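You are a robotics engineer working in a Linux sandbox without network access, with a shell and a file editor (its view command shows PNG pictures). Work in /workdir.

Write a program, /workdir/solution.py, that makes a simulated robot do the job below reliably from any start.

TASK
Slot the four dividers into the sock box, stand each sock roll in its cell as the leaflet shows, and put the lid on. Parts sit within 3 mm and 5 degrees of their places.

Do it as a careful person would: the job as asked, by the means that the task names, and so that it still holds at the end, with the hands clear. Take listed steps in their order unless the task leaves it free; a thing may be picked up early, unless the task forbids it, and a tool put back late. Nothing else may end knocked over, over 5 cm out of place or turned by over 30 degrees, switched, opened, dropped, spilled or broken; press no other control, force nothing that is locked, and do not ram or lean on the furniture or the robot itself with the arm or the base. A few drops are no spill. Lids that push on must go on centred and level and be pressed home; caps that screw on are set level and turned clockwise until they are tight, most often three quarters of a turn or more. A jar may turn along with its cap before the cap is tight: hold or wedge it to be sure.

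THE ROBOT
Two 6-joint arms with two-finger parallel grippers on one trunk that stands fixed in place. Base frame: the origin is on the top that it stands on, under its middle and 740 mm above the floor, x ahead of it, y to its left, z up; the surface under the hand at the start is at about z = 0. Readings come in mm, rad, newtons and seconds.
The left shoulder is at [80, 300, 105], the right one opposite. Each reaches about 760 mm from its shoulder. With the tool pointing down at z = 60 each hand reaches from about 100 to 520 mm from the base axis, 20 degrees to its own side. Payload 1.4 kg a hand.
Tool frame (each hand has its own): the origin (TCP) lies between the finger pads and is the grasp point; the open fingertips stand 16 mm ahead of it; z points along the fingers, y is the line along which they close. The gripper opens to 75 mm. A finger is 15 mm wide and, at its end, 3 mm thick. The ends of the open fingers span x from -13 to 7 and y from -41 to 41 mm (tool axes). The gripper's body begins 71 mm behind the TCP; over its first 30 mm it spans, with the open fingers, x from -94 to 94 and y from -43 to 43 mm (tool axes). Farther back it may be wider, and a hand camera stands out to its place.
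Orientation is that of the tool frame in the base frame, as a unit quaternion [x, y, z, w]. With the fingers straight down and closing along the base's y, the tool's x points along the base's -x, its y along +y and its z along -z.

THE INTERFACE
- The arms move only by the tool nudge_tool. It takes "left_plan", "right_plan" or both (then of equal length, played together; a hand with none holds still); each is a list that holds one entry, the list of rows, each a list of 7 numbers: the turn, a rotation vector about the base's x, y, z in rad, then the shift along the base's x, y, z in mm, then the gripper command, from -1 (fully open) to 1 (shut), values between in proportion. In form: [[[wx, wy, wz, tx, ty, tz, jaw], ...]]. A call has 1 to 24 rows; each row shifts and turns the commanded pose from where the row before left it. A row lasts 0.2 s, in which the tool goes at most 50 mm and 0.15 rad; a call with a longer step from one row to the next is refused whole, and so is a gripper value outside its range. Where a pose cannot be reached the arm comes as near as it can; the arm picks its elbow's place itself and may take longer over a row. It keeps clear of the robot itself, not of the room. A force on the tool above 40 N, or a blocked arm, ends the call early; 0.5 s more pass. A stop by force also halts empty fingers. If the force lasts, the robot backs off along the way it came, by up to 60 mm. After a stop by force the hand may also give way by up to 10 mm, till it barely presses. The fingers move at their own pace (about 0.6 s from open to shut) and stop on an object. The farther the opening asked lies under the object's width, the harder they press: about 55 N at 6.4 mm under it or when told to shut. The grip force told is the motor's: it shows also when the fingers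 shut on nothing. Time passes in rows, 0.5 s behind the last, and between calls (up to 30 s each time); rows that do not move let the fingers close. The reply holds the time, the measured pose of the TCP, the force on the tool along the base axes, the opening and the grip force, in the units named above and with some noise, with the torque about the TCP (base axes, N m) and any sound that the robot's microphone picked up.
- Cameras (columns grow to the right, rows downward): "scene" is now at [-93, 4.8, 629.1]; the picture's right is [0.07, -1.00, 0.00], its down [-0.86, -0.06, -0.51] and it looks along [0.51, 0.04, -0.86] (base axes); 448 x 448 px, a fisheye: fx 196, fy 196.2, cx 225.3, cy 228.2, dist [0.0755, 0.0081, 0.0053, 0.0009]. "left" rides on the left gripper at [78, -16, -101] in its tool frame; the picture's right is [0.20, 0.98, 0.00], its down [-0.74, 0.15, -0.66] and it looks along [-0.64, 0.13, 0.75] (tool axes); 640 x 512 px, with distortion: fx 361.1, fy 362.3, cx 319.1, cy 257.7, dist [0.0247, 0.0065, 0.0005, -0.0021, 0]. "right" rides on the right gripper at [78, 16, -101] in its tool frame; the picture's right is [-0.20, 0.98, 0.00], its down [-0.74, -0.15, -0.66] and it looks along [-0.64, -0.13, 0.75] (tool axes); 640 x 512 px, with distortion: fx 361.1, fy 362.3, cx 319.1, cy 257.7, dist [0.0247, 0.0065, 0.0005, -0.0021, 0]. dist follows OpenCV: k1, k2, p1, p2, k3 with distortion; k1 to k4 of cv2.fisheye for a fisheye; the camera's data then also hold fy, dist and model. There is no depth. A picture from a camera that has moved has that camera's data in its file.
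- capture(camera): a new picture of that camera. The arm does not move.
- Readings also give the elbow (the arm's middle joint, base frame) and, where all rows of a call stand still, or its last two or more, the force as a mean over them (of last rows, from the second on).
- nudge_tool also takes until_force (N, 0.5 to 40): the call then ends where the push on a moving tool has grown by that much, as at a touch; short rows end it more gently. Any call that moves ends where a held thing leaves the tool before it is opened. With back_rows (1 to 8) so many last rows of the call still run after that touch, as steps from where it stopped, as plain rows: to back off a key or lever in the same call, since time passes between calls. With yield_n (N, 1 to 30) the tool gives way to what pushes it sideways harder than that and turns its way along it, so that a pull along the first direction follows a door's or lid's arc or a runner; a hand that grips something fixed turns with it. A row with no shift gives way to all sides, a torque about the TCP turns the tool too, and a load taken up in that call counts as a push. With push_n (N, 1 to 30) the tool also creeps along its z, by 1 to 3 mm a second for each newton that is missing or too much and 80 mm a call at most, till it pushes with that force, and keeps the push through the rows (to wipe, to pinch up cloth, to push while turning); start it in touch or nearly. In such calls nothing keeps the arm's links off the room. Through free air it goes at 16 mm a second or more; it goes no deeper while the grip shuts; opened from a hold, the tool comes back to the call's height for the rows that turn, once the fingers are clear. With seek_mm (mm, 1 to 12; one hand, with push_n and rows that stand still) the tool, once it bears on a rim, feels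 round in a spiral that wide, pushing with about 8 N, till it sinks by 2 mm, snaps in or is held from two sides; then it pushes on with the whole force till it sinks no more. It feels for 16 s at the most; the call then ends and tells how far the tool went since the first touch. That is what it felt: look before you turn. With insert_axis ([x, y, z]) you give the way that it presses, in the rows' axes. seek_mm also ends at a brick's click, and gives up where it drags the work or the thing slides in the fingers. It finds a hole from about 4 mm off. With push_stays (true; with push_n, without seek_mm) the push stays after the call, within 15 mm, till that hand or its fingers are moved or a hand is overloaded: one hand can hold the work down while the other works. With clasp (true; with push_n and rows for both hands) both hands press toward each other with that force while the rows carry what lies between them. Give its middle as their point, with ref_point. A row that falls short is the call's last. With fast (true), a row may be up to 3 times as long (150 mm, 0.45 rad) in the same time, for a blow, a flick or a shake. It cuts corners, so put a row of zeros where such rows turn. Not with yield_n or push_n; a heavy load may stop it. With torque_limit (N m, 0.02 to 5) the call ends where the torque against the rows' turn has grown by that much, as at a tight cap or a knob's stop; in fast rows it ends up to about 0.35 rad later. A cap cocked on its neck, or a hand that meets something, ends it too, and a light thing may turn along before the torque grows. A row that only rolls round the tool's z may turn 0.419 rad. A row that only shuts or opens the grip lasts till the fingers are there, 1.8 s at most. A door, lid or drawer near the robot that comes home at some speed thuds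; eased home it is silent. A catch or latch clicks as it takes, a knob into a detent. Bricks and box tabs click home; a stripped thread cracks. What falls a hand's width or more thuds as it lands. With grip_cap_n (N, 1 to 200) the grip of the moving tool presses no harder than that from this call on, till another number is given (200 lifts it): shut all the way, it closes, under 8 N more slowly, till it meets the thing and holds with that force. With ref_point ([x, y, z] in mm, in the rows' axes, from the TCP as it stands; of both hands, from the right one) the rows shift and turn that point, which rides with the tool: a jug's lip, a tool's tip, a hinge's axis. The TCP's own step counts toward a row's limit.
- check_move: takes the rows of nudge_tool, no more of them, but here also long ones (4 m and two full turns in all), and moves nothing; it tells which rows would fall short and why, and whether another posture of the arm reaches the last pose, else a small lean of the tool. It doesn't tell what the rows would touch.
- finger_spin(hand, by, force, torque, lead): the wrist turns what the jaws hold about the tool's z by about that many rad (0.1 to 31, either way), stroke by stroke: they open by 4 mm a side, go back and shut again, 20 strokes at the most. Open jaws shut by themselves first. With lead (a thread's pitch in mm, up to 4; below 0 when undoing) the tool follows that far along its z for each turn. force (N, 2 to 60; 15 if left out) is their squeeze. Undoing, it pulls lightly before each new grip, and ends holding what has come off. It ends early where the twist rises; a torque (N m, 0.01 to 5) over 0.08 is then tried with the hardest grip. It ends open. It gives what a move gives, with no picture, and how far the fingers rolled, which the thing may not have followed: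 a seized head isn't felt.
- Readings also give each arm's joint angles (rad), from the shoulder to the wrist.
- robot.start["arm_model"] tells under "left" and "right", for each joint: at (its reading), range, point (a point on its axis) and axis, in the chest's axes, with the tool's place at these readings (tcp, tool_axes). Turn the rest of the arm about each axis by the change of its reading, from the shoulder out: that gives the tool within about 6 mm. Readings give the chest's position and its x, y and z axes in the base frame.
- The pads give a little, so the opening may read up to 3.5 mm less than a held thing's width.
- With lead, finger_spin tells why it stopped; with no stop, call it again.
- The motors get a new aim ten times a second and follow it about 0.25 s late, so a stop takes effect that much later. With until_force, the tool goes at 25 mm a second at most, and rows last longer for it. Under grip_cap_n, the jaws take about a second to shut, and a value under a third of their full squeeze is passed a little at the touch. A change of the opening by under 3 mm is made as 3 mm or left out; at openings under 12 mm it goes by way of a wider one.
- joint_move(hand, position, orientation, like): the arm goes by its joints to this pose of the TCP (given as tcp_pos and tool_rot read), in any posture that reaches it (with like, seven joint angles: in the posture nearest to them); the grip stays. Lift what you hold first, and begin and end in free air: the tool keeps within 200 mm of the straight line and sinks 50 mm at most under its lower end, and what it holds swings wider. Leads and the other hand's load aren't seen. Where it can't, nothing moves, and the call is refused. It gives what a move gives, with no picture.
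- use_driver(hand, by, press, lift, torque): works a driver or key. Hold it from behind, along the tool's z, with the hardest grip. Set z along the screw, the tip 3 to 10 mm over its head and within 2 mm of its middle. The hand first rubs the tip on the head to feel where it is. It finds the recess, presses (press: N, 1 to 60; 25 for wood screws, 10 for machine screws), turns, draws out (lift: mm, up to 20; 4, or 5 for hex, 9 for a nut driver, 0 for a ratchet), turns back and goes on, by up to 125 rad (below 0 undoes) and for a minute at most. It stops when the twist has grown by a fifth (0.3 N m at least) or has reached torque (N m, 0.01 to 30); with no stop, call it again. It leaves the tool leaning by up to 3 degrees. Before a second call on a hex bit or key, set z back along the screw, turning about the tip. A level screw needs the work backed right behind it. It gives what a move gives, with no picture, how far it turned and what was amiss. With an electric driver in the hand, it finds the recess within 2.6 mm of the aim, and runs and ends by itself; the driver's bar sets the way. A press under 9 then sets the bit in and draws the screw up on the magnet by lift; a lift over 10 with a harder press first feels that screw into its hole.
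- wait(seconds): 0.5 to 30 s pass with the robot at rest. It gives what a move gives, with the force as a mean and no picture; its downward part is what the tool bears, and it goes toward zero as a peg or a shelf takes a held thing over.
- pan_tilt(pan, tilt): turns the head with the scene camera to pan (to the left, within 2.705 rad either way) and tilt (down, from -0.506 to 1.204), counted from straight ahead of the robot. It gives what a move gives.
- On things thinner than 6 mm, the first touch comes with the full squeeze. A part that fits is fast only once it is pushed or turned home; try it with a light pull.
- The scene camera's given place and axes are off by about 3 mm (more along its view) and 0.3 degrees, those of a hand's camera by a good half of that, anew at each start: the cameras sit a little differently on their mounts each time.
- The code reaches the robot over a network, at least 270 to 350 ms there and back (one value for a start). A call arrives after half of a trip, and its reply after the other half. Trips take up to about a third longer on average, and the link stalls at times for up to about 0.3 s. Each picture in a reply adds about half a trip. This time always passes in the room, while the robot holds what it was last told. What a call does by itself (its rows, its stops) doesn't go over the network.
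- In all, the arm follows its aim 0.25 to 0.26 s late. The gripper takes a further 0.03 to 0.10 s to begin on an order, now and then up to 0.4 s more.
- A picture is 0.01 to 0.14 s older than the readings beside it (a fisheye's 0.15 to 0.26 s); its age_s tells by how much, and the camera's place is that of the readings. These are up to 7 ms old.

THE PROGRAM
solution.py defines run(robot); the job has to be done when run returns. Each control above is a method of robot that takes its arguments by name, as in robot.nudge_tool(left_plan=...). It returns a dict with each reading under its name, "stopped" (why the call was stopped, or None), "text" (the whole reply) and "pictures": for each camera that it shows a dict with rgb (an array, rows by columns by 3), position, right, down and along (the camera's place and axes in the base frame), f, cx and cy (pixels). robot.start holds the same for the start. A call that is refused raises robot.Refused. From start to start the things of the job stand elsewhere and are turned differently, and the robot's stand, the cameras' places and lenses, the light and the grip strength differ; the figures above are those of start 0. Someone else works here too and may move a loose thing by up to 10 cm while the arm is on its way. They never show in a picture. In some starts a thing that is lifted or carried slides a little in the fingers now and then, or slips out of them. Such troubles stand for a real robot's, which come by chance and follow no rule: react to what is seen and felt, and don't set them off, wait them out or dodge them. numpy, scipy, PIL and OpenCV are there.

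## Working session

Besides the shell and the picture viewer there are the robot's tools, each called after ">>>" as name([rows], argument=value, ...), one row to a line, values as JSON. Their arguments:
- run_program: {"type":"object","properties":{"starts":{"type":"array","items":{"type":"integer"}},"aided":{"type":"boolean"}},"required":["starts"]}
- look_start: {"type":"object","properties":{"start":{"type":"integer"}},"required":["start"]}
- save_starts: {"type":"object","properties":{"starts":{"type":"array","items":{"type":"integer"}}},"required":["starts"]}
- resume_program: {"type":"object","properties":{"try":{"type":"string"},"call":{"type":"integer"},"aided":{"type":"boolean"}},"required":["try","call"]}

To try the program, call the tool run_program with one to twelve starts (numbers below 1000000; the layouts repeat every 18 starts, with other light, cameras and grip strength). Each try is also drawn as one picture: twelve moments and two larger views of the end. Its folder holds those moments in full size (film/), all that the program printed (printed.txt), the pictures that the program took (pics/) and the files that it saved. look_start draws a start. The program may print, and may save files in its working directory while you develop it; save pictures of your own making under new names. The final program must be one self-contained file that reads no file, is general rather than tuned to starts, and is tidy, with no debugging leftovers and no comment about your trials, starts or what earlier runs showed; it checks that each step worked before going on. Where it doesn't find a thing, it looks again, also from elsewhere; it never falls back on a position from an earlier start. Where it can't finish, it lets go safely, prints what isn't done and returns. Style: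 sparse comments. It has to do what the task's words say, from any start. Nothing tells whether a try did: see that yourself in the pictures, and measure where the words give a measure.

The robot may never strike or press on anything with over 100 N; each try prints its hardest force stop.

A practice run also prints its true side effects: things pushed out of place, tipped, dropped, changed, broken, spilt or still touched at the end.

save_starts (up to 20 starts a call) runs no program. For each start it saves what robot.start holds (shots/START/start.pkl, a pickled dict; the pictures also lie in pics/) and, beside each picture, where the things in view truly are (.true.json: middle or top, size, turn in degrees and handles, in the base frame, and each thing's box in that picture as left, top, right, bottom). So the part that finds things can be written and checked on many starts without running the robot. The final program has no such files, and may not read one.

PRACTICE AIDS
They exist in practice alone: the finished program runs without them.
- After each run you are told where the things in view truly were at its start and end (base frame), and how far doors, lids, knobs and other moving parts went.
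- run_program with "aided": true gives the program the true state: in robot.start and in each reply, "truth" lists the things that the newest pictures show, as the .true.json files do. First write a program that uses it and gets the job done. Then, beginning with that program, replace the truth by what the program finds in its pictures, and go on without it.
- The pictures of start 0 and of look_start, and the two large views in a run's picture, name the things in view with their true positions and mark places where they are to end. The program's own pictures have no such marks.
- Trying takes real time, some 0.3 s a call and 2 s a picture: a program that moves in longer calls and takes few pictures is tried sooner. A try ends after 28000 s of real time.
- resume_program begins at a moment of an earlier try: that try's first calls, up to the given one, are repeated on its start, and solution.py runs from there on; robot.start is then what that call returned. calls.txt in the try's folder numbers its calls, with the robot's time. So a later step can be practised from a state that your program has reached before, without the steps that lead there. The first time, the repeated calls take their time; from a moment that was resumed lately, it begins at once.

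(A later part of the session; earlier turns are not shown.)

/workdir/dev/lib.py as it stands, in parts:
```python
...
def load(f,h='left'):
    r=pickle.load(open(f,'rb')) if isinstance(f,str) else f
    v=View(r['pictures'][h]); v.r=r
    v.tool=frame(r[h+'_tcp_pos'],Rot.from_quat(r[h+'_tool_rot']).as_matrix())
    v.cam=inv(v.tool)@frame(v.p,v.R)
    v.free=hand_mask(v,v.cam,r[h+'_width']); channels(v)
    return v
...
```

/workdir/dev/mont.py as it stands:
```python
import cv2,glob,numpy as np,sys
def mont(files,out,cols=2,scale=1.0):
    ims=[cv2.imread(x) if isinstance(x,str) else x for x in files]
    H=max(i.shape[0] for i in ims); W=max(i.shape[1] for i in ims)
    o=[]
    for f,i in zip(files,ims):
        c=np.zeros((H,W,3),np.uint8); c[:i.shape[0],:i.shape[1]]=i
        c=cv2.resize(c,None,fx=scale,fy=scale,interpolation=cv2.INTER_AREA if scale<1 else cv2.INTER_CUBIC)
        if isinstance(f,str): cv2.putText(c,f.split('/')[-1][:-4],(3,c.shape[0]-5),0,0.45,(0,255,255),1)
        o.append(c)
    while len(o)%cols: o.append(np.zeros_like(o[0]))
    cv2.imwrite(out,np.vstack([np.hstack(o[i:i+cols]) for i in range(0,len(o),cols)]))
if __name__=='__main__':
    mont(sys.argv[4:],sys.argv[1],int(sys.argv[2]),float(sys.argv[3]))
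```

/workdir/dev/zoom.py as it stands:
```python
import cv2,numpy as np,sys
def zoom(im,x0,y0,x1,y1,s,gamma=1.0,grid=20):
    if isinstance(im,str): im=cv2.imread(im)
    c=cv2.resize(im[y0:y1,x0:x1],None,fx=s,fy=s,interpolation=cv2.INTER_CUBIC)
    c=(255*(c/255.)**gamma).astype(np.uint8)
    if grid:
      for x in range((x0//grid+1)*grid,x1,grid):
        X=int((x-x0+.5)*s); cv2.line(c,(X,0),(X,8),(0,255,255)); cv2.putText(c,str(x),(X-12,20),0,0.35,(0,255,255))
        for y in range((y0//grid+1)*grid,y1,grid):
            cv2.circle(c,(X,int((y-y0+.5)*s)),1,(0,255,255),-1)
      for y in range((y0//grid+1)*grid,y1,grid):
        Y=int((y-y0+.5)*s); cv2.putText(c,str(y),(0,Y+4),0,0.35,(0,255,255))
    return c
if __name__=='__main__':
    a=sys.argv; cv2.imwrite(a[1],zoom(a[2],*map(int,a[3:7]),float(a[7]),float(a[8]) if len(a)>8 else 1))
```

```bash
cd /workdir && cat dev/cam.py dev/fit.py dev/lib.py
```

```text
import cv2
from scipy.ndimage import map_coordinates


class View:
    """A picture with its lens and its place (R: camera axes as columns, p: position)."""

    def __init__(self, pic):
        self.rgb = np.asarray(pic['rgb'])
        self.h, self.w = self.rgb.shape[:2]
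        self.f = np.array([pic['f'], pic.get('fy', pic['f'])])
        self.c = np.array([pic['cx'], pic['cy']])
        self.k = np.array(pic.get('dist', np.zeros(5)), float)
        self.fish = pic.get('model') == 'fisheye'
        self.p = np.array(pic['position'], float)
        self.R = Rot.from_matrix(np.array([pic['right'], pic['down'], pic['along']]).T).as_matrix()

    def pix(self, X):
        """Pixels of points given in the camera's frame."""
        X = np.asarray(X, float)
        k = self.k
        if self.fish:
            r = np.hypot(X[..., 0], X[..., 1]) + 1e-9
            t = np.arctan2(r, X[..., 2])
            t2 = t * t
            s = t * (1 + t2 * (k[0] + t2 * (k[1] + t2 * (k[2] + t2 * k[3])))) / r
            return X[..., :2] * s[..., None] * self.f + self.c
        z = np.maximum(X[..., 2], 1e-3)
        x, y = np.clip(X[..., 0] / z, -3, 3), np.clip(X[..., 1] / z, -3, 3)
        r2 = np.minimum(x * x + y * y, 2.0)
        s = 1 + r2 * (k[0] + r2 * (k[1] + r2 * k[4]))
        u = x * s + 2 * k[2] * x * y + k[3] * (r2 + 2 * x * x)
        v = y * s + 2 * k[3] * x * y + k[2] * (r2 + 2 * y * y)
        return np.stack([u, v], -1) * self.f + self.c

    def project(self, P):
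        return self.pix((np.asarray(P, float) - self.p) @ self.R)

    def rays(self, uv):
        """Unit rays in the camera's frame."""
        uv = np.asarray(uv, float)
        K = np.array([[self.f[0], 0, self.c[0]], [0, self.f[1], self.c[1]], [0, 0, 1]])
        flat = uv.reshape(-1, 1, 2)
        xy = (cv2.fisheye.undistortPoints(flat, K, self.k[:4]) if self.fish else cv2.undistortPoints(flat, K, self.k)).reshape(-1, 2)
        d = np.c_[xy, np.ones(len(xy))]
        return (d / np.linalg.norm(d, axis=1)[:, None]).reshape(*uv.shape[:-1], 3)

    def on_plane(self, uv, z):
        d = self.rays(uv) @ self.R.T
        return self.p + d * ((z - self.p[2]) / d[..., 2])[..., None]
def frame(p=(0, 0, 0), R=None):
    T = np.eye(4)
    T[:3, 3] = p
    if R is not None:
        T[:3, :3] = R
    return T


def inv(T):
    return frame(-T[:3, :3].T @ T[:3, 3], T[:3, :3].T)


def apply(T, P):
    return np.asarray(P, float) @ T[:3, :3].T + T[:3, 3]


def twist(d):
    return frame(d[3:], rv(d[:3]))


def untwist(T):
    return np.r_[rotvec(T[:3, :3]), T[:3, 3]]


FINGER = np.array([[9, 0, 17], [9, 3, 17], [-5, 0, 17], [-5, 3, 17], [9, 8, -13], [-26, 0, -10], [-26, 8, -13]], float)
FINGER_ROOT = np.array([[9, 0, -13], [9, 8, -13], [-26, 0, -10], [-26, 8, -13], [10, 28, -52], [10, 28, -72], [10, 0, -72], [-62, 0, -62], [-62, 28, -62]], float)
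CARRIAGE = np.array([[x, y, z] for x in (-60, 10) for y in (-38, 28) for z in (-63, -75)], float)
BODY = np.array([[x, y, z] for x in (-90, 8) for y in (-46, 46) for z in (-70, -85)], float)


def hand_mask(v, cam, width):
    """True where the picture is not covered by the hand; cam is the camera's place in the tool frame."""
    m = np.ones((v.h, v.w), np.uint8)
    near = np.sign(-cam[1, 3])
    parts = [BODY] + [(P + [0, width / 2, 0]) * [1, s, 1] for s in (1, -1) for P in (FINGER, FINGER_ROOT)]
    parts.append((CARRIAGE + [0, width / 2, 0]))
    for P in parts:
        cv2.fillConvexPoly(m, cv2.convexHull(v.pix(apply(inv(cam), P)).round().astype(np.int32)), 0)
    return cv2.erode(m, np.ones((7, 7), np.uint8)) > 0


def channels(v):
    x = cv2.GaussianBlur(v.rgb.astype(np.float32), (0, 0), 0.8) + 6
    v.lum = np.log(x @ np.float32([0.45, 0.45, 0.1]))
    v.lin = x
    v.chan = np.stack([(x[..., 0] - x[..., 2]) / 255, v.lum])


class Edges:
    """Sample points on a model's edges, with tangents, the side on which a channel is higher, and that channel."""

    def __init__(self):
        self.rows = []

    def line(self, a, b, side, chan, step=5.0, weight=1.0, tag=0):
        a, b = np.asarray(a, float), np.asarray(b, float)
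        n = max(1, int(round(np.linalg.norm(b - a) / step)))
        t = unit(b - a)
        for s in (np.arange(n) + 0.5) / n:
            self.rows.append([*(a + s * (b - a)), *t, *side, chan, weight, tag])

    def array(self):
        return np.array(self.rows).reshape(-1, 12)


def profiles(v, E, T, reach):
    """Edge strength across each sample of E, placed by T in the camera's frame."""
    X = apply(T, E[:, :3])
    uv = v.pix(X)
    ok = (X[:, 2] > 25) & (uv > 3).all(1) & (uv < [v.w - 4, v.h - 4]).all(1)
    E, X, uv = E[ok], X[ok], uv[ok]
    t = v.pix(X + E[:, 3:6] @ T[:3, :3].T * 0.5) - uv
    t /= np.linalg.norm(t, axis=1)[:, None] + 1e-9
    n = np.c_[-t[:, 1], t[:, 0]]
    n *= np.where(((v.pix(X + E[:, 6:9] @ T[:3, :3].T * 0.5) - uv) * n).sum(1) < 0, -1, 1)[:, None]
    s = np.arange(-reach - 1, reach + 2)
    at = uv[:, None, None] + s[None, :, None, None] * n[:, None, None] + np.array([-2.0, 0, 2])[None, None, :, None] * t[:, None, None]
    c = np.broadcast_to(E[:, 9, None, None], at.shape[:3])
    val = map_coordinates(v.chan, [c, at[..., 1], at[..., 0]], order=1, mode='nearest').mean(2)
    g = val[:, 2:] - val[:, :-2]
    mid = at[:, 1:-1, 1].round().astype(int)
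    seen = (mid >= 1).all(2) & (mid < [v.w - 1, v.h - 1]).all(2)
    seen &= v.free[np.clip(mid[..., 1], 0, v.h - 1), np.clip(mid[..., 0], 0, v.w - 1)]
    J = np.stack([((v.pix(apply(T @ twist(d * e), E[:, :3])) - uv) * n).sum(1) / e
                  for d, e in zip(np.eye(6), [1e-4] * 3 + [0.02] * 3)], 1)
    return E, uv, n, g * seen, seen, J


def fit(v, model, T0, C, coarse=True, sigma=0.6):
    """Place of a model in the camera's frame from its edges; T0 is the guess, C the covariance of a twist of it."""
    rng = np.random.default_rng(0)
    Ci = np.linalg.inv(C)
    d = np.zeros(6)
    if coarse:
        E, uv, n, g, seen, J = profiles(v, model(inv(T0)[:3, 3]), T0, 60)
        if len(E) < 8:
            return None
        resp = np.tanh(np.maximum(g, 0) / 0.08).astype(np.float32)
        S = C * 1.5
        for blur in (6, 4.5, 3.5, 2.5, 2, 1.5, 1.2, 1.0):
            r = cv2.GaussianBlur(resp, (0, 1), blur) * np.sqrt(blur) * E[:, 10:11]
            D = rng.multivariate_normal(d, S, 1200)
            k = np.clip((D @ J.T).round().astype(int) + 60, 0, 120)
            score = r[np.arange(len(E)), k].sum(1) - 0.5 * np.einsum('ij,jk,ik->i', D, Ci, D)
            top = D[np.argsort(-score)[:60]]
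            d, S = top[:20].mean(0), np.cov(top.T) * 1.3 + C * 1e-4
    for reach in (7, 5, 3, 3, 2):
        T = T0 @ twist(d)
        E, uv, n, g, seen, J = profiles(v, model(inv(T)[:3, 3]), T, reach + 1)
        vis = seen.all(1)
        if vis.sum() < 8:
            return None
        k = 1 + np.argmax(g[:, 1:-1] * np.exp(-0.5 * (np.arange(-reach, reach + 1) / (1.5 * reach)) ** 2), 1)
        i = np.arange(len(g))
        a, b, c = g[i, k - 1], g[i, k], g[i, k + 1]
        good = vis & (b > 0.02) & (b >= a) & (b >= c)
        off = k - reach - 1 + np.clip(0.5 * (a - c) / np.minimum(a - 2 * b + c, -1e-6), -0.5, 0.5)
        w0 = good * E[:, 10] * np.minimum(b / 0.1, 1) ** 2 / sigma ** 2
        step = np.zeros(6)
        for _ in range(6):
            res = off - J @ step
            w = w0 / (1 + (res / (0.3 * reach)) ** 2) ** 2
            H = J.T @ (J * w[:, None]) + Ci
            step = np.linalg.solve(H, J.T @ (w * off) - Ci @ d)
        d = untwist(twist(d) @ twist(step))
    hit = good & (np.abs(res) < 1.0)
    return dict(T=T0 @ twist(d), C=np.linalg.inv(H), d=d, hits=int(hit.sum()), share=hit.sum() / vis.sum(),
                chi=float(d @ Ci @ d), uv=uv, n=n, off=off, hit=hit, vis=vis, good=good, E=E, res=res, J=J, b=b)
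import sys,pickle,glob,json; sys.path.insert(0,'/workdir/dev')
for f in ('kin','cam','fit'): exec(open(f'/workdir/dev/{f}.py').read())
from mont import mont
from zoom import zoom
np.set_printoptions(precision=2,suppress=True,linewidth=170)
def load(f,h='left'):
    r=pickle.load(open(f,'rb')) if isinstance(f,str) else f
    v=View(r['pictures'][h]); v.r=r
    v.tool=frame(r[h+'_tcp_pos'],Rot.from_quat(r[h+'_tool_rot']).as_matrix())
    v.cam=inv(v.tool)@frame(v.p,v.R)
    v.free=hand_mask(v,v.cam,r[h+'_width']); channels(v)
    return v
def draw(v,F):
    im=v.rgb[...,::-1].copy(); im[~v.free]=im[~v.free]//2+np.uint8([40,0,0])
    if F is None: return im
    for u,hh,vv in zip(F['uv'],F['hit'],F['vis']):
        if vv: cv2.circle(im,tuple(int(x) for x in u.round()),1,(0,255,0) if hh else (0,0,255),-1)
    return im
def rectify(v,Tcam,o,ex,ey,w,h,s,gamma=0.8,grid=10):
    # Tcam: camera pose in the model frame
    a,b=np.meshgrid((np.arange(int(w*s))+.5)/s,(np.arange(int(h*s))+.5)/s)
    P=np.array(o,float)+a[...,None]*np.array(ex,float)+b[...,None]*np.array(ey,float)
    uv=v.pix(apply(inv(Tcam),P)).astype(np.float32)
    im=cv2.remap(np.ascontiguousarray(v.rgb[...,::-1]),uv[...,0],uv[...,1],cv2.INTER_CUBIC)
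    im=(255*(im/255.)**gamma).astype(np.uint8)
    if grid:
      for x in np.arange(0,w,grid):
        for y in np.arange(0,h,grid): cv2.circle(im,(int(x*s),int(y*s)),1,(255,255,0),-1)
    return im
def box_model(eye,W=7.0):
    e=Edges()
    for k,(a,b) in enumerate(((116,137),(137,116))):
        for s in (1,-1):
            u,t=np.eye(3)[k]*s,np.eye(3)[1-k]; z=np.array([0,0,80.])
            e.line(u*a-t*(b-3)+z,u*a+t*(b-3)+z,-u,0 if eye@u<a else 1,tag=1)
            e.line(u*(a-W)-t*(b-10)+z,u*(a-W)+t*(b-10)+z,u,1,tag=2)
    return e.array()
def boxfit(v,B):
    T0=inv(v.tool@v.cam)@B
    c=v.tool[:3,3]-B[:3,3]; A=np.eye(6); A[3:,:3]=np.cross(c,np.eye(3)).T
    C=A@np.diag(np.r_[[np.radians(2.5)]*3,[6.]*3]**2)@A.T
    return fit(v,box_model,T0,C)
def box_model(eye,W=7.0,floor=1.0,guide=1.0):
    e=Edges()
    for k,(a,b) in enumerate(((116,137),(137,116))):
        for s in (1,-1):
            u,t=np.eye(3)[k]*s,np.eye(3)[1-k]; z=np.array([0,0,80.]); f=np.array([0,0,7.])
            e.line(u*a-t*(b-3)+z,u*a+t*(b-3)+z,-u,0 if eye@u<a else 1,tag=1)
            e.line(u*(a-W)-t*(b-10)+z,u*(a-W)+t*(b-10)+z,u,1,tag=2)
            if eye@u<a-W-15:
                for t0,t1 in ([(-120,120)] if k==0 else [(-100,-52),(-22,22),(52,100)]):
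                    e.line(u*(a-W)+t*t0+f,u*(a-W)+t*t1+f,-u,1,tag=3,weight=floor)
                if k==1 and eye@u<a-60:
                    for g in (-37,37):
                        for q in (-1,1):
                            e.line(u*124+t*(g+2.3*q)+[0,0,12],u*124+t*(g+2.3*q)+[0,0,50],q*t,1,tag=4 if q*(g-eye[0])<0 else 5,weight=guide)
    E=e.array()
    # hidden behind the nearer walls
    s=(80-E[:,2])/np.maximum(eye[2]-E[:,2],1)
    X=E[:,:3]+s[:,None]*(eye-E[:,:3])
    return E[(E[:,2]>79)|(np.abs(X[:,:2])<[106,127]).all(1)]
```

```bash
cd /workdir && cat dev/basic.py; cat solution.py | tail -80; cat dev/mont.py dev/zoom.py
```

```text
import pickle, cv2
CAM_P = {'left': np.array([78., -16, -101]), 'right': np.array([78., 16, -101])}

class Bot:
    def __init__(self, robot):
        self.robot = robot
        self.last = robot.start
        self.kin = {h: Kin(robot.start['arm_model'][h], np.array([0, 0, 105.])) for h in ('left', 'right')}
        self.cmd = {h: self.pose(h) for h in self.kin}
        self.jaw = {h: -1.0 for h in self.kin}
        self.n = 0; self.log = []; self.loud = True

    def pose(self, h):
        return np.array(self.last[h + '_tcp_pos']), Rot.from_quat(self.last[h + '_tool_rot']).as_matrix()

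    def go(self, h, p, R, jaw=None, step=40, **kw):
        p = np.array(p, float)
        p0, R0 = self.cmd[h]
        self.cmd[h] = (p, R)
        if jaw is not None: self.jaw[h] = jaw
        w = rotvec(R @ R0.T)
        n = int(max(1, np.ceil(np.linalg.norm(p - p0) / step), np.ceil(np.linalg.norm(w) / 0.13)))
        rows = [[*(w / n), *((p - p0) / n), self.jaw[h]] for _ in range(n)]
        rows = [[float(v) for v in r] for r in rows]
        for i in range(0, n, 24):
            self.last = self.robot.nudge_tool(**{h + '_plan': [rows[i:i + 24]]}, **kw)
        pm, Rm = self.pose(h)
        self.log.append((h, p, R, {k: v for k, v in self.last.items() if k != 'truth'}))
        pickle.dump(self.log, open('log.pkl', 'wb'))
        if self.loud: print(h, 'go', p.round(1), 'err', (pm - p).round(1), np.degrees(rotvec(Rm @ R.T)).round(1), 'margin %.2f' % self.kin[h].ik(p, R)[1], self.last['stopped'], self.last[h + '_wrist_force'], list(self.last['pictures']), 't', self.last['t'])

    def snap(self, c):
        r = self.robot.capture(camera=c)
        r = {**self.last, **r}
        pickle.dump(r, open('snap%03d_%s.pkl' % (self.n, c), 'wb'))
        self.n += 1
        return r['pictures'][c]
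            e = np.r_[(p - pc) / 200, rotvec(R @ Rc.T)]
            if np.abs(e).max() < 2e-4:
                break
            J = np.r_[np.cross(A, pc - P).T / 200, A.T]
            dq = J.T @ np.linalg.solve(J @ J.T + 1e-3 * np.eye(6), e)
            q += dq * min(1, 0.4 / max(np.abs(dq).max(), 1e-9))
        ok = np.abs(e).max() < 3e-3
        margin = min((q - self.lo).min(), (self.hi - q).min()) if ok else -9
        return q, margin
import pickle, cv2
CAM_P = {'left': np.array([78., -16, -101]), 'right': np.array([78., 16, -101])}

class Bot:
    def __init__(self, robot):
        self.robot = robot
        self.last = robot.start
        self.kin = {h: Kin(robot.start['arm_model'][h], np.array([0, 0, 105.])) for h in ('left', 'right')}
        self.cmd = {h: self.pose(h) for h in self.kin}
        self.jaw = {h: -1.0 for h in self.kin}
        self.n = 0; self.log = []; self.loud = True

    def pose(self, h):
        return np.array(self.last[h + '_tcp_pos']), Rot.from_quat(self.last[h + '_tool_rot']).as_matrix()

    def go(self, h, p, R, jaw=None, step=40, **kw):
        p = np.array(p, float)
        p0, R0 = self.cmd[h]
        self.cmd[h] = (p, R)
        if jaw is not None: self.jaw[h] = jaw
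        w = rotvec(R @ R0.T)
        n = int(max(1, np.ceil(np.linalg.norm(p - p0) / step), np.ceil(np.linalg.norm(w) / 0.13)))
        rows = [[*(w / n), *((p - p0) / n), self.jaw[h]] for _ in range(n)]
        rows = [[float(v) for v in r] for r in rows]
        for i in range(0, n, 24):
            self.last = self.robot.nudge_tool(**{h + '_plan': [rows[i:i + 24]]}, **kw)
        pm, Rm = self.pose(h)
        self.log.append((h, p, R, {k: v for k, v in self.last.items() if k != 'truth'}))
        pickle.dump(self.log, open('log.pkl', 'wb'))
        if self.loud: print(h, 'go', p.round(1), 'err', (pm - p).round(1), np.degrees(rotvec(Rm @ R.T)).round(1), 'margin %.2f' % self.kin[h].ik(p, R)[1], self.last['stopped'], self.last[h + '_wrist_force'], list(self.last['pictures']), 't', self.last['t'])

    def snap(self, c):
        r = self.robot.capture(camera=c)
        r = {**self.last, **r}
        pickle.dump(r, open('snap%03d_%s.pkl' % (self.n, c), 'wb'))
        self.n += 1
        return r['pictures'][c]
def run(robot):
    b = Bot(robot); b.loud = False
    D = np.radians
    h = 'left'
    def still(n, h='left', **kw):
        b.last = robot.nudge_tool(**{h + '_plan': [[[0, 0, 0, 0, 0, 0, b.jaw[h]]] * n]}, **kw)
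        print('still', b.last[h + '_tcp_pos'], b.last[h + '_wrist_force'], b.last[h + '_width'], b.last[h + '_grip_force'])
    def things(name):
        print([(t['centre'], t['yaw'], t['tilt'], t['size']) for t in b.last['truth'] if name in t['name']])
    R = tool_rot(D(-75), D(15))
    b.go(h, [250, 200, 160], tool_rot(D(-40), D(15)))
    b.go(h, [119, 103, 130], R); still(2); b.snap(h)
    b.go(h, [119, 73, 95], R); still(2); b.snap(h)
    b.go(h, [119, 73, 57], R); still(2); b.snap(h)
    for w in (54, 50, 47, 44, 41, 38):
        b.jaw[h] = 1 - w / 37.5; still(2)
    b.snap(h); things('grey')
    b.go(h, [119, 73, 160], R); still(2); b.snap(h); things('grey')
    b.go(h, [251, 80, 160], tool_rot(D(-45), D(15))); b.go(h, [251, 80, 64], tool_rot(D(-45), D(15))); still(2); b.snap(h); things('grey')
    b.jaw[h] = 1 - 58 / 37.5; still(2); b.snap(h); things('grey')
    b.go(h, [251, 80, 150], tool_rot(D(-45), D(15))); b.snap(h); things('grey')
    b.go(h, [300, 250, 160], tool_rot(D(0), D(15)))
    R = tool_rot(D(0), D(15))
    b.go(h, [440, 429, 120], R, jaw=-0.3); still(2); b.snap(h)
    b.go(h, [481, 429, 70], R); still(2); b.snap(h)
    b.go(h, [481, 429, 34], R); still(2); b.snap(h)
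    b.jaw[h] = 1; still(3); b.snap(h); things('lid')
    b.go(h, [481, 429, 130], R, step=20); still(3); b.snap(h); things('lid')
    b.go(h, [380, 280, 160], R, step=25); b.go(h, [325, 80, 160], R, step=25); still(3); b.snap(h); things('lid')
    b.go('right', [330, -270, 120], tool_rot(D(70), D(30))); b.go('right', [320, -190, 110], tool_rot(D(85), D(40))); still(2, 'right'); b.snap('right')
    b.go(h, [325, 80, 125], R, step=25); still(3); b.snap(h); b.snap('right'); things('lid')
    b.go(h, [325, 80, 102], R, step=8); still(3); b.snap(h); b.snap('right'); things('lid')
    b.jaw[h] = 0; still(3); things('lid')
    b.go(h, [300, 100, 170], R); b.snap('right'); things('lid')
import cv2,glob,numpy as np,sys
def mont(files,out,cols=2,scale=1.0):
    ims=[cv2.imread(x) if isinstance(x,str) else x for x in files]
    H=max(i.shape[0] for i in ims); W=max(i.shape[1] for i in ims)
    o=[]
    for f,i in zip(files,ims):
        c=np.zeros((H,W,3),np.uint8); c[:i.shape[0],:i.shape[1]]=i
        c=cv2.resize(c,None,fx=scale,fy=scale,interpolation=cv2.INTER_AREA if scale<1 else cv2.INTER_CUBIC)
        if isinstance(f,str): cv2.putText(c,f.split('/')[-1][:-4],(3,c.shape[0]-5),0,0.45,(0,255,255),1)
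        o.append(c)
    while len(o)%cols: o.append(np.zeros_like(o[0]))
    cv2.imwrite(out,np.vstack([np.hstack(o[i:i+cols]) for i in range(0,len(o),cols)]))
if __name__=='__main__':
    mont(sys.argv[4:],sys.argv[1],int(sys.argv[2]),float(sys.argv[3]))
import cv2,numpy as np,sys
def zoom(im,x0,y0,x1,y1,s,gamma=1.0,grid=20):
    if isinstance(im,str): im=cv2.imread(im)
    c=cv2.resize(im[y0:y1,x0:x1],None,fx=s,fy=s,interpolation=cv2.INTER_CUBIC)
    c=(255*(c/255.)**gamma).astype(np.uint8)
    if grid:
      for x in range((x0//grid+1)*grid,x1,grid):
        X=int((x-x0+.5)*s); cv2.line(c,(X,0),(X,8),(0,255,255)); cv2.putText(c,str(x),(X-12,20),0,0.35,(0,255,255))
        for y in range((y0//grid+1)*grid,y1,grid):
            cv2.circle(c,(X,int((y-y0+.5)*s)),1,(0,255,255),-1)
      for y in range((y0//grid+1)*grid,y1,grid):
        Y=int((y-y0+.5)*s); cv2.putText(c,str(y),(0,Y+4),0,0.35,(0,255,255))
    return c
if __name__=='__main__':
    a=sys.argv; cv2.imwrite(a[1],zoom(a[2],*map(int,a[3:7]),float(a[7]),float(a[8]) if len(a)>8 else 1))
```

View /workdir/start0/pics/000_scene.png

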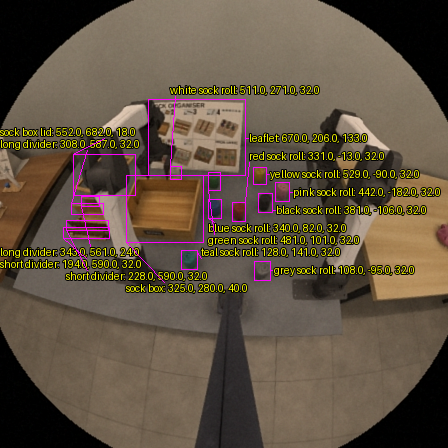

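```bash
cd /workdir && python3 - <<'E'
import json,pickle
for s in range(18):
    r=pickle.load(open(f'shots/{s}/start.pkl','rb'))
    th={}
    for c in ('scene','left','right'):
        for t in json.load(open(f'shots/{s}/pics/000_{c}.true.json'))['things']: th[t['name']]=t
    print('start',s,'L',r['left_tcp_pos'],'R',r['right_tcp_pos'],r['head pan, tilt'], len(th))
    print('   ','; '.join('%s %s y%s'%(n.replace('sock roll','').replace('divider','div'),[int(x) for x in t['centre']],t.get('yaw')) for n,t in sorted(th.items())))
E
```

```text
start 0 L [399.8, 297.0, 129.9] R [399.5, -297.8, 130.9] [0.072, 1.038] 14
    black  [381, -106, 32] y164.0; blue  [340, 82, 32] y107.0; green  [481, 101, 32] y-173.0; grey  [108, -95, 32] y-12.0; leaflet [670, 206, 133] y-92.0; long div [308, 587, 32] y-90.0; pink  [442, -182, 32] y-91.0; red  [331, -13, 32] y38.0; short div [228, 590, 32] y-90.0; sock box [325, 280, 40] y-90.0; sock box lid [552, 682, 18] y-12.0; teal  [128, 141, 32] y153.0; white  [511, 271, 32] y48.0; yellow  [529, -90, 32] y135.0
start 1 L [399.6, 296.1, 130.2] R [399.7, -297.1, 130.6] [0.033, 0.766] 14
    black  [116, -93, 32] y47.0; blue  [194, -439, 32] y-82.0; green  [276, -404, 32] y30.0; grey  [119, 73, 32] y40.0; leaflet [678, 22, 133] y-90.0; long div [296, 390, 32] y-90.0; pink  [349, -117, 32] y-59.0; red  [455, -216, 32] y-162.0; short div [228, 390, 32] y-90.0; sock box [325, 80, 40] y-90.0; sock box lid [481, 429, 18] y-91.0; teal  [507, 100, 32] y170.0; white  [563, -268, 32] y83.0; yellow  [357, -210, 32] y72.0
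start 2 L [399.2, 296.5, 120.5] R [399.8, -296.9, 130.7] [0.192, 1.194] 14
    black  [126, 54, 32] y146.0; blue  [440, -52, 32] y-151.0; green  [454, 94, 32] y84.0; grey  [48, -146, 32] y95.0; leaflet [665, 238, 133] y-90.0; long div [296, 590, 32] y-90.0; pink  [452, -188, 32] y161.0; red  [283, -167, 32] y86.0; short div [228, 590, 32] y-90.0; sock box [325, 280, 40] y-90.0; sock box lid [498, 611, 18] y85.0; teal  [488, 24, 32] y-102.0; white  [360, 61, 32] y29.0; yellow  [114, 172, 32] y-163.0
start 3 L [399.8, 296.1, 130.4] R [399.3, -296.6, 130.8] [0.182, 1.201] 14
    black  [142, -233, 32] y60.0; blue  [100, -55, 32] y4.0; green  [467, -193, 32] y29.0; grey  [340, -40, 32] y-101.0; leaflet [659, 101, 133] y-89.0; long div [347, 468, 24] y-99.0; pink  [249, -66, 32] y58.0; red  [275, -359, 32] y-62.0; short div [228, 490, 32] y-90.0; sock box [325, 180, 40] y-90.0; sock box lid [568, 528, 18] y-112.0; teal  [432, -93, 32] y108.0; white  [313, -194, 32] y42.0; yellow  [143, 26, 32] y-142.0
start 4 L [399.4, 296.6, 131.2] R [399.7, -297.0, 131.2] [0.504, 0.892] 14
    black  [95, -62, 32] y21.0; blue  [132, 126, 32] y-169.0; green  [363, 11, 32] y179.0; grey  [527, -201, 32] y95.0; leaflet [654, 217, 133] y-88.0; long div [316, 610, 24] y-88.0; pink  [290, 53, 32] y-39.0; red  [494, 232, 32] y-177.0; short div [228, 590, 32] y-90.0; sock box [325, 280, 40] y-90.0; sock box lid [550, 676, 18] y-71.0; teal  [526, -89, 32] y45.0; white  [313, -228, 32] y100.0; yellow  [199, -17, 32] y-94.0
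start 5 L [399.2, 296.6, 132.9] R [397.2, -296.6, 133.9] [0.328, 0.993] 14
    black  [490, 12, 32] y55.0; blue  [146, -34, 32] y-108.0; green  [383, -206, 32] y-154.0; grey  [324, -44, 32] y80.0; leaflet [674, 120, 133] y-90.0; long div [373, 509, 24] y-86.0; pink  [463, -284, 32] y171.0; red  [484, -106, 32] y32.0; short div [228, 490, 32] y-90.0; sock box [325, 180, 40] y-90.0; sock box lid [556, 549, 18] y10.0; teal  [331, -125, 32] y62.0; white  [512, 174, 32] y68.0; yellow  [59, 156, 32] y-88.0
start 6 L [399.7, 297.1, 123.3] R [399.5, -296.8, 122.7] [0.284, 0.918] 14
    black  [94, -31, 32] y74.0; blue  [160, 319, 32] y46.0; green  [516, -214, 32] y62.0; grey  [463, 20, 32] y-165.0; leaflet [647, 192, 133] y-88.0; long div [351, 567, 24] y-95.0; pink  [497, 97, 32] y-160.0; red  [343, -145, 32] y-45.0; short div [228, 590, 32] y-90.0; sock box [325, 280, 40] y-90.0; sock box lid [592, 621, 18] y-176.0; teal  [120, 193, 32] y-118.0; white  [477, -101, 32] y-155.0; yellow  [240, -54, 32] y172.0
start 7 L [399.5, 296.6, 122.7] R [400.0, -296.3, 111.2] [0.101, 0.876] 14
    black  [413, 71, 32] y122.0; blue  [106, -84, 32] y-15.0; green  [272, -56, 32] y121.0; grey  [378, -121, 32] y-1.0; leaflet [674, 220, 133] y-90.0; long div [309, 568, 32] y-90.0; pink  [491, 173, 32] y84.0; red  [479, -24, 32] y-8.0; short div [228, 590, 32] y-90.0; sock box [325, 280, 40] y-90.0; sock box lid [522, 713, 18] y158.0; teal  [119, 194, 32] y-18.0; white  [265, 67, 32] y8.0; yellow  [86, 106, 32] y29.0
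start 8 L [399.6, 296.3, 114.6] R [399.6, -296.8, 130.8] [0.042, 0.815] 14
    black  [336, -89, 32] y112.0; blue  [357, -320, 32] y-75.0; green  [345, -240, 32] y34.0; grey  [95, -78, 32] y36.0; leaflet [675, 129, 133] y-91.0; long div [296, 490, 32] y-90.0; pink  [143, 84, 32] y154.0; red  [515, -17, 32] y-106.0; short div [228, 490, 32] y-90.0; sock box [325, 180, 40] y-90.0; sock box lid [550, 552, 18] y140.0; teal  [515, 141, 32] y160.0; white  [442, -179, 32] y-41.0; yellow  [306, -9, 32] y-104.0
start 9 L [399.9, 296.3, 113.0] R [399.1, -296.3, 130.5] [0.169, 0.661] 14
    black  [338, -117, 32] y106.0; blue  [191, -43, 32] y16.0; green  [391, -8, 32] y-48.0; grey  [256, -130, 32] y-34.0; leaflet [675, 159, 133] y-88.0; long div [296, 589, 32] y-90.0; pink  [504, 179, 32] y-148.0; red  [167, 89, 32] y-54.0; short div [228, 590, 32] y-90.0; sock box [325, 280, 40] y-90.0; sock box lid [459, 595, 18] y-83.0; teal  [347, 85, 32] y108.0; white  [483, -50, 32] y-110.0; yellow  [370, -226, 32] y24.0
start 10 L [399.3, 296.6, 130.3] R [399.8, -297.1, 130.6] [0.0, 0.972] 14
    black  [172, 91, 32] y50.0; blue  [200, -3, 32] y-44.0; green  [348, -252, 32] y132.0; grey  [272, -90, 32] y95.0; leaflet [675, 229, 133] y-88.0; long div [296, 590, 32] y-90.0; pink  [63, -155, 32] y103.0; red  [497, 181, 32] y-23.0; short div [228, 590, 32] y-90.0; sock box [325, 280, 40] y-90.0; sock box lid [536, 694, 18] y162.0; teal  [332, 36, 32] y160.0; white  [435, -2, 32] y104.0; yellow  [474, -131, 32] y-42.0
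start 11 L [399.4, 297.1, 135.3] R [399.5, -296.3, 125.6] [0.494, 0.981] 14
    black  [185, 2, 32] y30.0; blue  [276, 24, 32] y-54.0; green  [426, -205, 32] y54.0; grey  [143, 143, 32] y52.0; leaflet [659, 146, 133] y-90.0; long div [296, 540, 32] y-90.0; pink  [425, -120, 32] y94.0; red  [127, -218, 32] y-57.0; short div [228, 540, 32] y-90.0; sock box [325, 230, 40] y-90.0; sock box lid [524, 545, 18] y85.0; teal  [264, -136, 32] y127.0; white  [492, 205, 32] y101.0; yellow  [86, -90, 32] y-78.0
start 12 L [399.4, 296.7, 119.8] R [399.5, -296.7, 130.6] [0.291, 1.107] 14
    black  [293, -5, 32] y154.0; blue  [386, -300, 32] y-34.0; green  [521, -259, 32] y-139.0; grey  [362, -195, 32] y-162.0; leaflet [674, 120, 133] y-90.0; long div [157, 491, 24] y-92.0; pink  [494, -117, 32] y-122.0; red  [498, 267, 32] y111.0; short div [228, 490, 32] y-90.0; sock box [325, 180, 40] y-90.0; sock box lid [590, 507, 18] y84.0; teal  [246, -116, 32] y81.0; white  [464, 2, 32] y94.0; yellow  [329, -96, 32] y-103.0
start 13 L [399.8, 296.5, 129.9] R [399.6, -296.9, 130.8] [0.421, 1.201] 14
    black  [237, -58, 32] y-150.0; blue  [360, -131, 32] y72.0; green  [581, -108, 32] y-8.0; grey  [111, -71, 32] y86.0; leaflet [648, 196, 133] y-91.0; long div [334, 623, 24] y-84.0; pink  [490, -241, 32] y104.0; red  [492, 152, 32] y2.0; short div [228, 590, 32] y-90.0; sock box [325, 280, 40] y-90.0; sock box lid [578, 638, 18] y-139.0; teal  [212, 85, 32] y91.0; white  [446, 74, 32] y-89.0; yellow  [328, 50, 32] y86.0
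start 14 L [398.1, 296.5, 131.7] R [399.9, -296.5, 130.7] [0.576, 0.902] 14
    black  [76, -110, 32] y-137.0; blue  [201, 4, 32] y-144.0; green  [487, -216, 32] y-130.0; grey  [108, 81, 32] y9.0; leaflet [660, 157, 133] y-87.0; long div [304, 535, 32] y-85.0; pink  [482, 115, 32] y87.0; red  [503, 192, 32] y-5.0; short div [228, 540, 32] y-90.0; sock box [325, 230, 40] y-90.0; sock box lid [517, 628, 18] y34.0; teal  [387, -12, 32] y-133.0; white  [369, -121, 32] y33.0; yellow  [204, -86, 32] y-48.0
start 15 L [192.6, 522.4, 124.1] R [399.2, -297.1, 130.7] [0.344, 0.979] 14
    black  [296, -205, 32] y-151.0; blue  [460, -338, 32] y119.0; green  [460, -131, 32] y101.0; grey  [606, -298, 32] y142.0; leaflet [674, 20, 133] y-90.0; long div [336, 369, 24] y-91.0; pink  [159, 70, 32] y161.0; red  [503, 113, 32] y26.0; short div [228, 390, 32] y-90.0; sock box [325, 80, 40] y-90.0; sock box lid [527, 430, 18] y100.0; teal  [243, -108, 32] y99.0; white  [316, -321, 32] y142.0; yellow  [26, -136, 32] y26.0
start 16 L [194.4, 521.0, 137.3] R [308.2, -296.4, 180.9] [-0.04, 0.894] 14
    black  [108, 87, 32] y-92.0; blue  [364, -90, 32] y-143.0; green  [221, -79, 32] y65.0; grey  [-61, -71, 32] y-18.0; leaflet [498, -180, 133] y-134.0; long div [613, 428, 24] y-119.0; pink  [123, -160, 32] y179.0; red  [565, 136, 32] y-159.0; short div [508, 468, 32] y-135.0; sock box [357, 180, 40] y-135.0; sock box lid [783, 250, 18] y-20.0; teal  [201, -198, 32] y18.0; white  [288, -30, 32] y155.0; yellow  [20, 169, 32] y74.0
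start 17 L [400.0, 296.7, 117.5] R [399.0, -296.7, 130.8] [0.243, 1.141] 14
    black  [296, -39, 32] y-79.0; blue  [370, -199, 32] y-148.0; green  [493, -82, 32] y-79.0; grey  [218, -90, 32] y119.0; leaflet [667, 194, 133] y-92.0; long div [327, 594, 24] y-91.0; pink  [80, 97, 32] y-115.0; red  [385, 24, 32] y-103.0; short div [228, 590, 32] y-90.0; sock box [325, 280, 40] y-90.0; sock box lid [490, 688, 18] y-83.0; teal  [267, 93, 32] y153.0; white  [502, 199, 32] y-99.0; yellow  [145, 239, 32] y23.0
```

```bash
cd /workdir && df -h . | tail -1; python3 - <<'E'
import pickle
r=pickle.load(open('runs/008_start1/snap003_left.pkl','rb'))
for k,v in r.items():
    if k=='pictures':
        for c,p in v.items(): print(c,{a:b for a,b in p.items() if a!='rgb'})
    elif k!='truth': print(k,repr(v)[:600])
s=pickle.load(open('shots/0/start.pkl','rb')); print(s['arm_model']['left'])
E
python3 dev/mont.py pics/m.png 6 0.7 $(for i in $(seq 0 17); do echo shots/$i/pics/000_scene.png; done); ls -la --time-style=full-iso runs/006_start3 runs/006_start10 | head -20; cat runs/008_start1/pics/*003*.json | head -30; ls runs/008_start1/pics | head
```

```text
/dev/vda        252G  1.7G   80G   3% /
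stopped None
text 'taken'
t 19.1
left_tcp_pos [117.8, 74.2, 56.6]
left_tool_rot [0.606, 0.785, -0.08, 0.1]
left_wrist_force [-0.3, 0.0, -0.1]
left_mean force [-0.27, -0.06, -0.01]
left_wrist_torque [0.03, -0.01, -0.05]
left_width 47.1
left_grip_force 55.1
left_joint angles [1.316, -0.188, 0.0, 2.257, 0.815, 1.566, 0.0]
left_elbow [53.1, 328.8, 363.9]
right_tcp_pos [399.7, -297.1, 130.6]
right_tool_rot [0.004, 1.0, 0.004, 0.004]
right_wrist_force [0.3, -0.1, -0.1]
right_mean force [-0.01, 0.31, 0.37]
right_wrist_torque [-0.02, 0.03, 0.0]
right_width 75.0
right_grip_force 0.1
right_joint angles [0.003, 0.433, 0.0, 1.271, 1.429, 1.562, 0.012]
right_elbow [191.0, -300.0, 345.1]
left joints allow a turn about the tool's z of [2.094, -2.094]
chest position [0.1, -0.2, 104.9]
chest axes [[1.0, 0.0, 0.0], [0.0, 1.0, 0.0], [0.0, 0.0, 1.0]]
head pan, tilt [0.033, 0.766]
left {'position': array([ 77.4, 167.9, 134.5]), 'right': array([ 0.898 ,  0.4363, -0.0563]), 'down': array([ 0.2898, -0.4905,  0.8219]), 'along': array([ 0.3309, -0.7544, -0.5669]), 'f': 361.1, 'cx': 319.1, 'cy': 257.7, 'fy': 362.3, 'dist': array([ 0.0247,  0.0065,  0.0005, -0.0021,  0.    ]), 'model': 'radial', 'age_s': 0.038}
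taken ''
{'at': [0.00436, 0.43354, 0.0, 1.27374, 1.42506, 1.56347, 0.01361], 'range': [[-2.58309, 3.01942], [-1.53589, 2.05949], [0.0, 0.0], [0.03491, 3.05433], [-1.53589, 1.53589], [0.03491, 3.10669], [-2.05949, 2.05949]], 'point': [[60.0, 300.0, -40.9], [80.0, 299.9, 0.0], [80.0, 299.9, 0.0], [190.9, 299.4, 239.6], [441.8, 298.3, 265.7], [482.0, 298.1, 192.1], [442.8, 298.0, 156.4]], 'axis': [[0.0, 0.0, -1.0], [0.0045, 1.0, 0.0], [0.0, 0.0, 0.0], [0.0045, 1.0, 0.0], [0.0045, 1.0, 0.0], [1.0, -0.0044, 0.0092], [-0.0092, 0.0074, 0.9999]], 'slides': [False, False, False, False, False, False, False], 'tcp': [400.0, 296.7, 25.0], 'tool_axes': [[-0.9999, -0.0092, -0.0091], [-0.0091, 0.9999, -0.0075], [0.0092, -0.0074, -0.9999]]}
runs/006_start10:
total 42440
drwxr-xr-x  4 agent agent   4096 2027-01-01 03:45:11.651223615 +0000 .
drwxr-xr-x 10 agent agent   4096 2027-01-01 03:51:21.495239215 +0000 ..
-rw-r--r--  1 agent agent   2199 1970-01-01 00:00:00.000000000 +0000 calls.txt
drwxr-xr-x  2 agent agent   4096 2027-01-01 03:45:11.639223615 +0000 film
-rw-r--r--  1 agent agent 835311 1970-01-01 00:00:00.000000000 +0000 film.png
-rw-r--r--  1 agent agent 141871 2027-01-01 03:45:05.539503865 +0000 log.pkl
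drwxr-xr-x  2 agent agent   4096 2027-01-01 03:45:06.208960214 +0000 pics
-rw-r--r--  1 agent agent    791 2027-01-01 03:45:05.539503865 +0000 printed.txt
-rw-r--r--  1 agent agent 986865 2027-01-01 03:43:40.783730823 +0000 snap000_left.pkl
-rw-r--r--  1 agent agent 986865 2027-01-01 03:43:42.017720055 +0000 snap001_left.pkl
-rw-r--r--  1 agent agent 986865 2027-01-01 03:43:44.427219937 +0000 snap002_left.pkl
-rw-r--r--  1 agent agent 986865 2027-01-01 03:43:46.512992351 +0000 snap003_left.pkl
-rw-r--r--  1 agent agent 986865 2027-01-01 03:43:48.626363752 +0000 snap004_left.pkl
-rw-r--r--  1 agent agent 986865 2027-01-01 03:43:50.196777736 +0000 snap005_left.pkl
-rw-r--r--  1 agent agent 986865 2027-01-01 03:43:51.837235019 +0000 snap006_left.pkl
-rw-r--r--  1 agent agent 986865 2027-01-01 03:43:53.989482698 +0000 snap007_left.pkl
-rw-r--r--  1 agent agent 986865 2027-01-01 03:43:55.451798324 +0000 snap008_left.pkl
-rw-r--r--  1 agent agent 987013 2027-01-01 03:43:56.845921081 +0000 snap009_left.pkl
000_left.json
000_left.png
000_right.json
000_right.png
000_scene.json
000_scene.png
005_left.json
005_left.png
008_left.json
008_left.pngcat: 'runs/008_start1/pics/*003*.json': No such file or directory
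```

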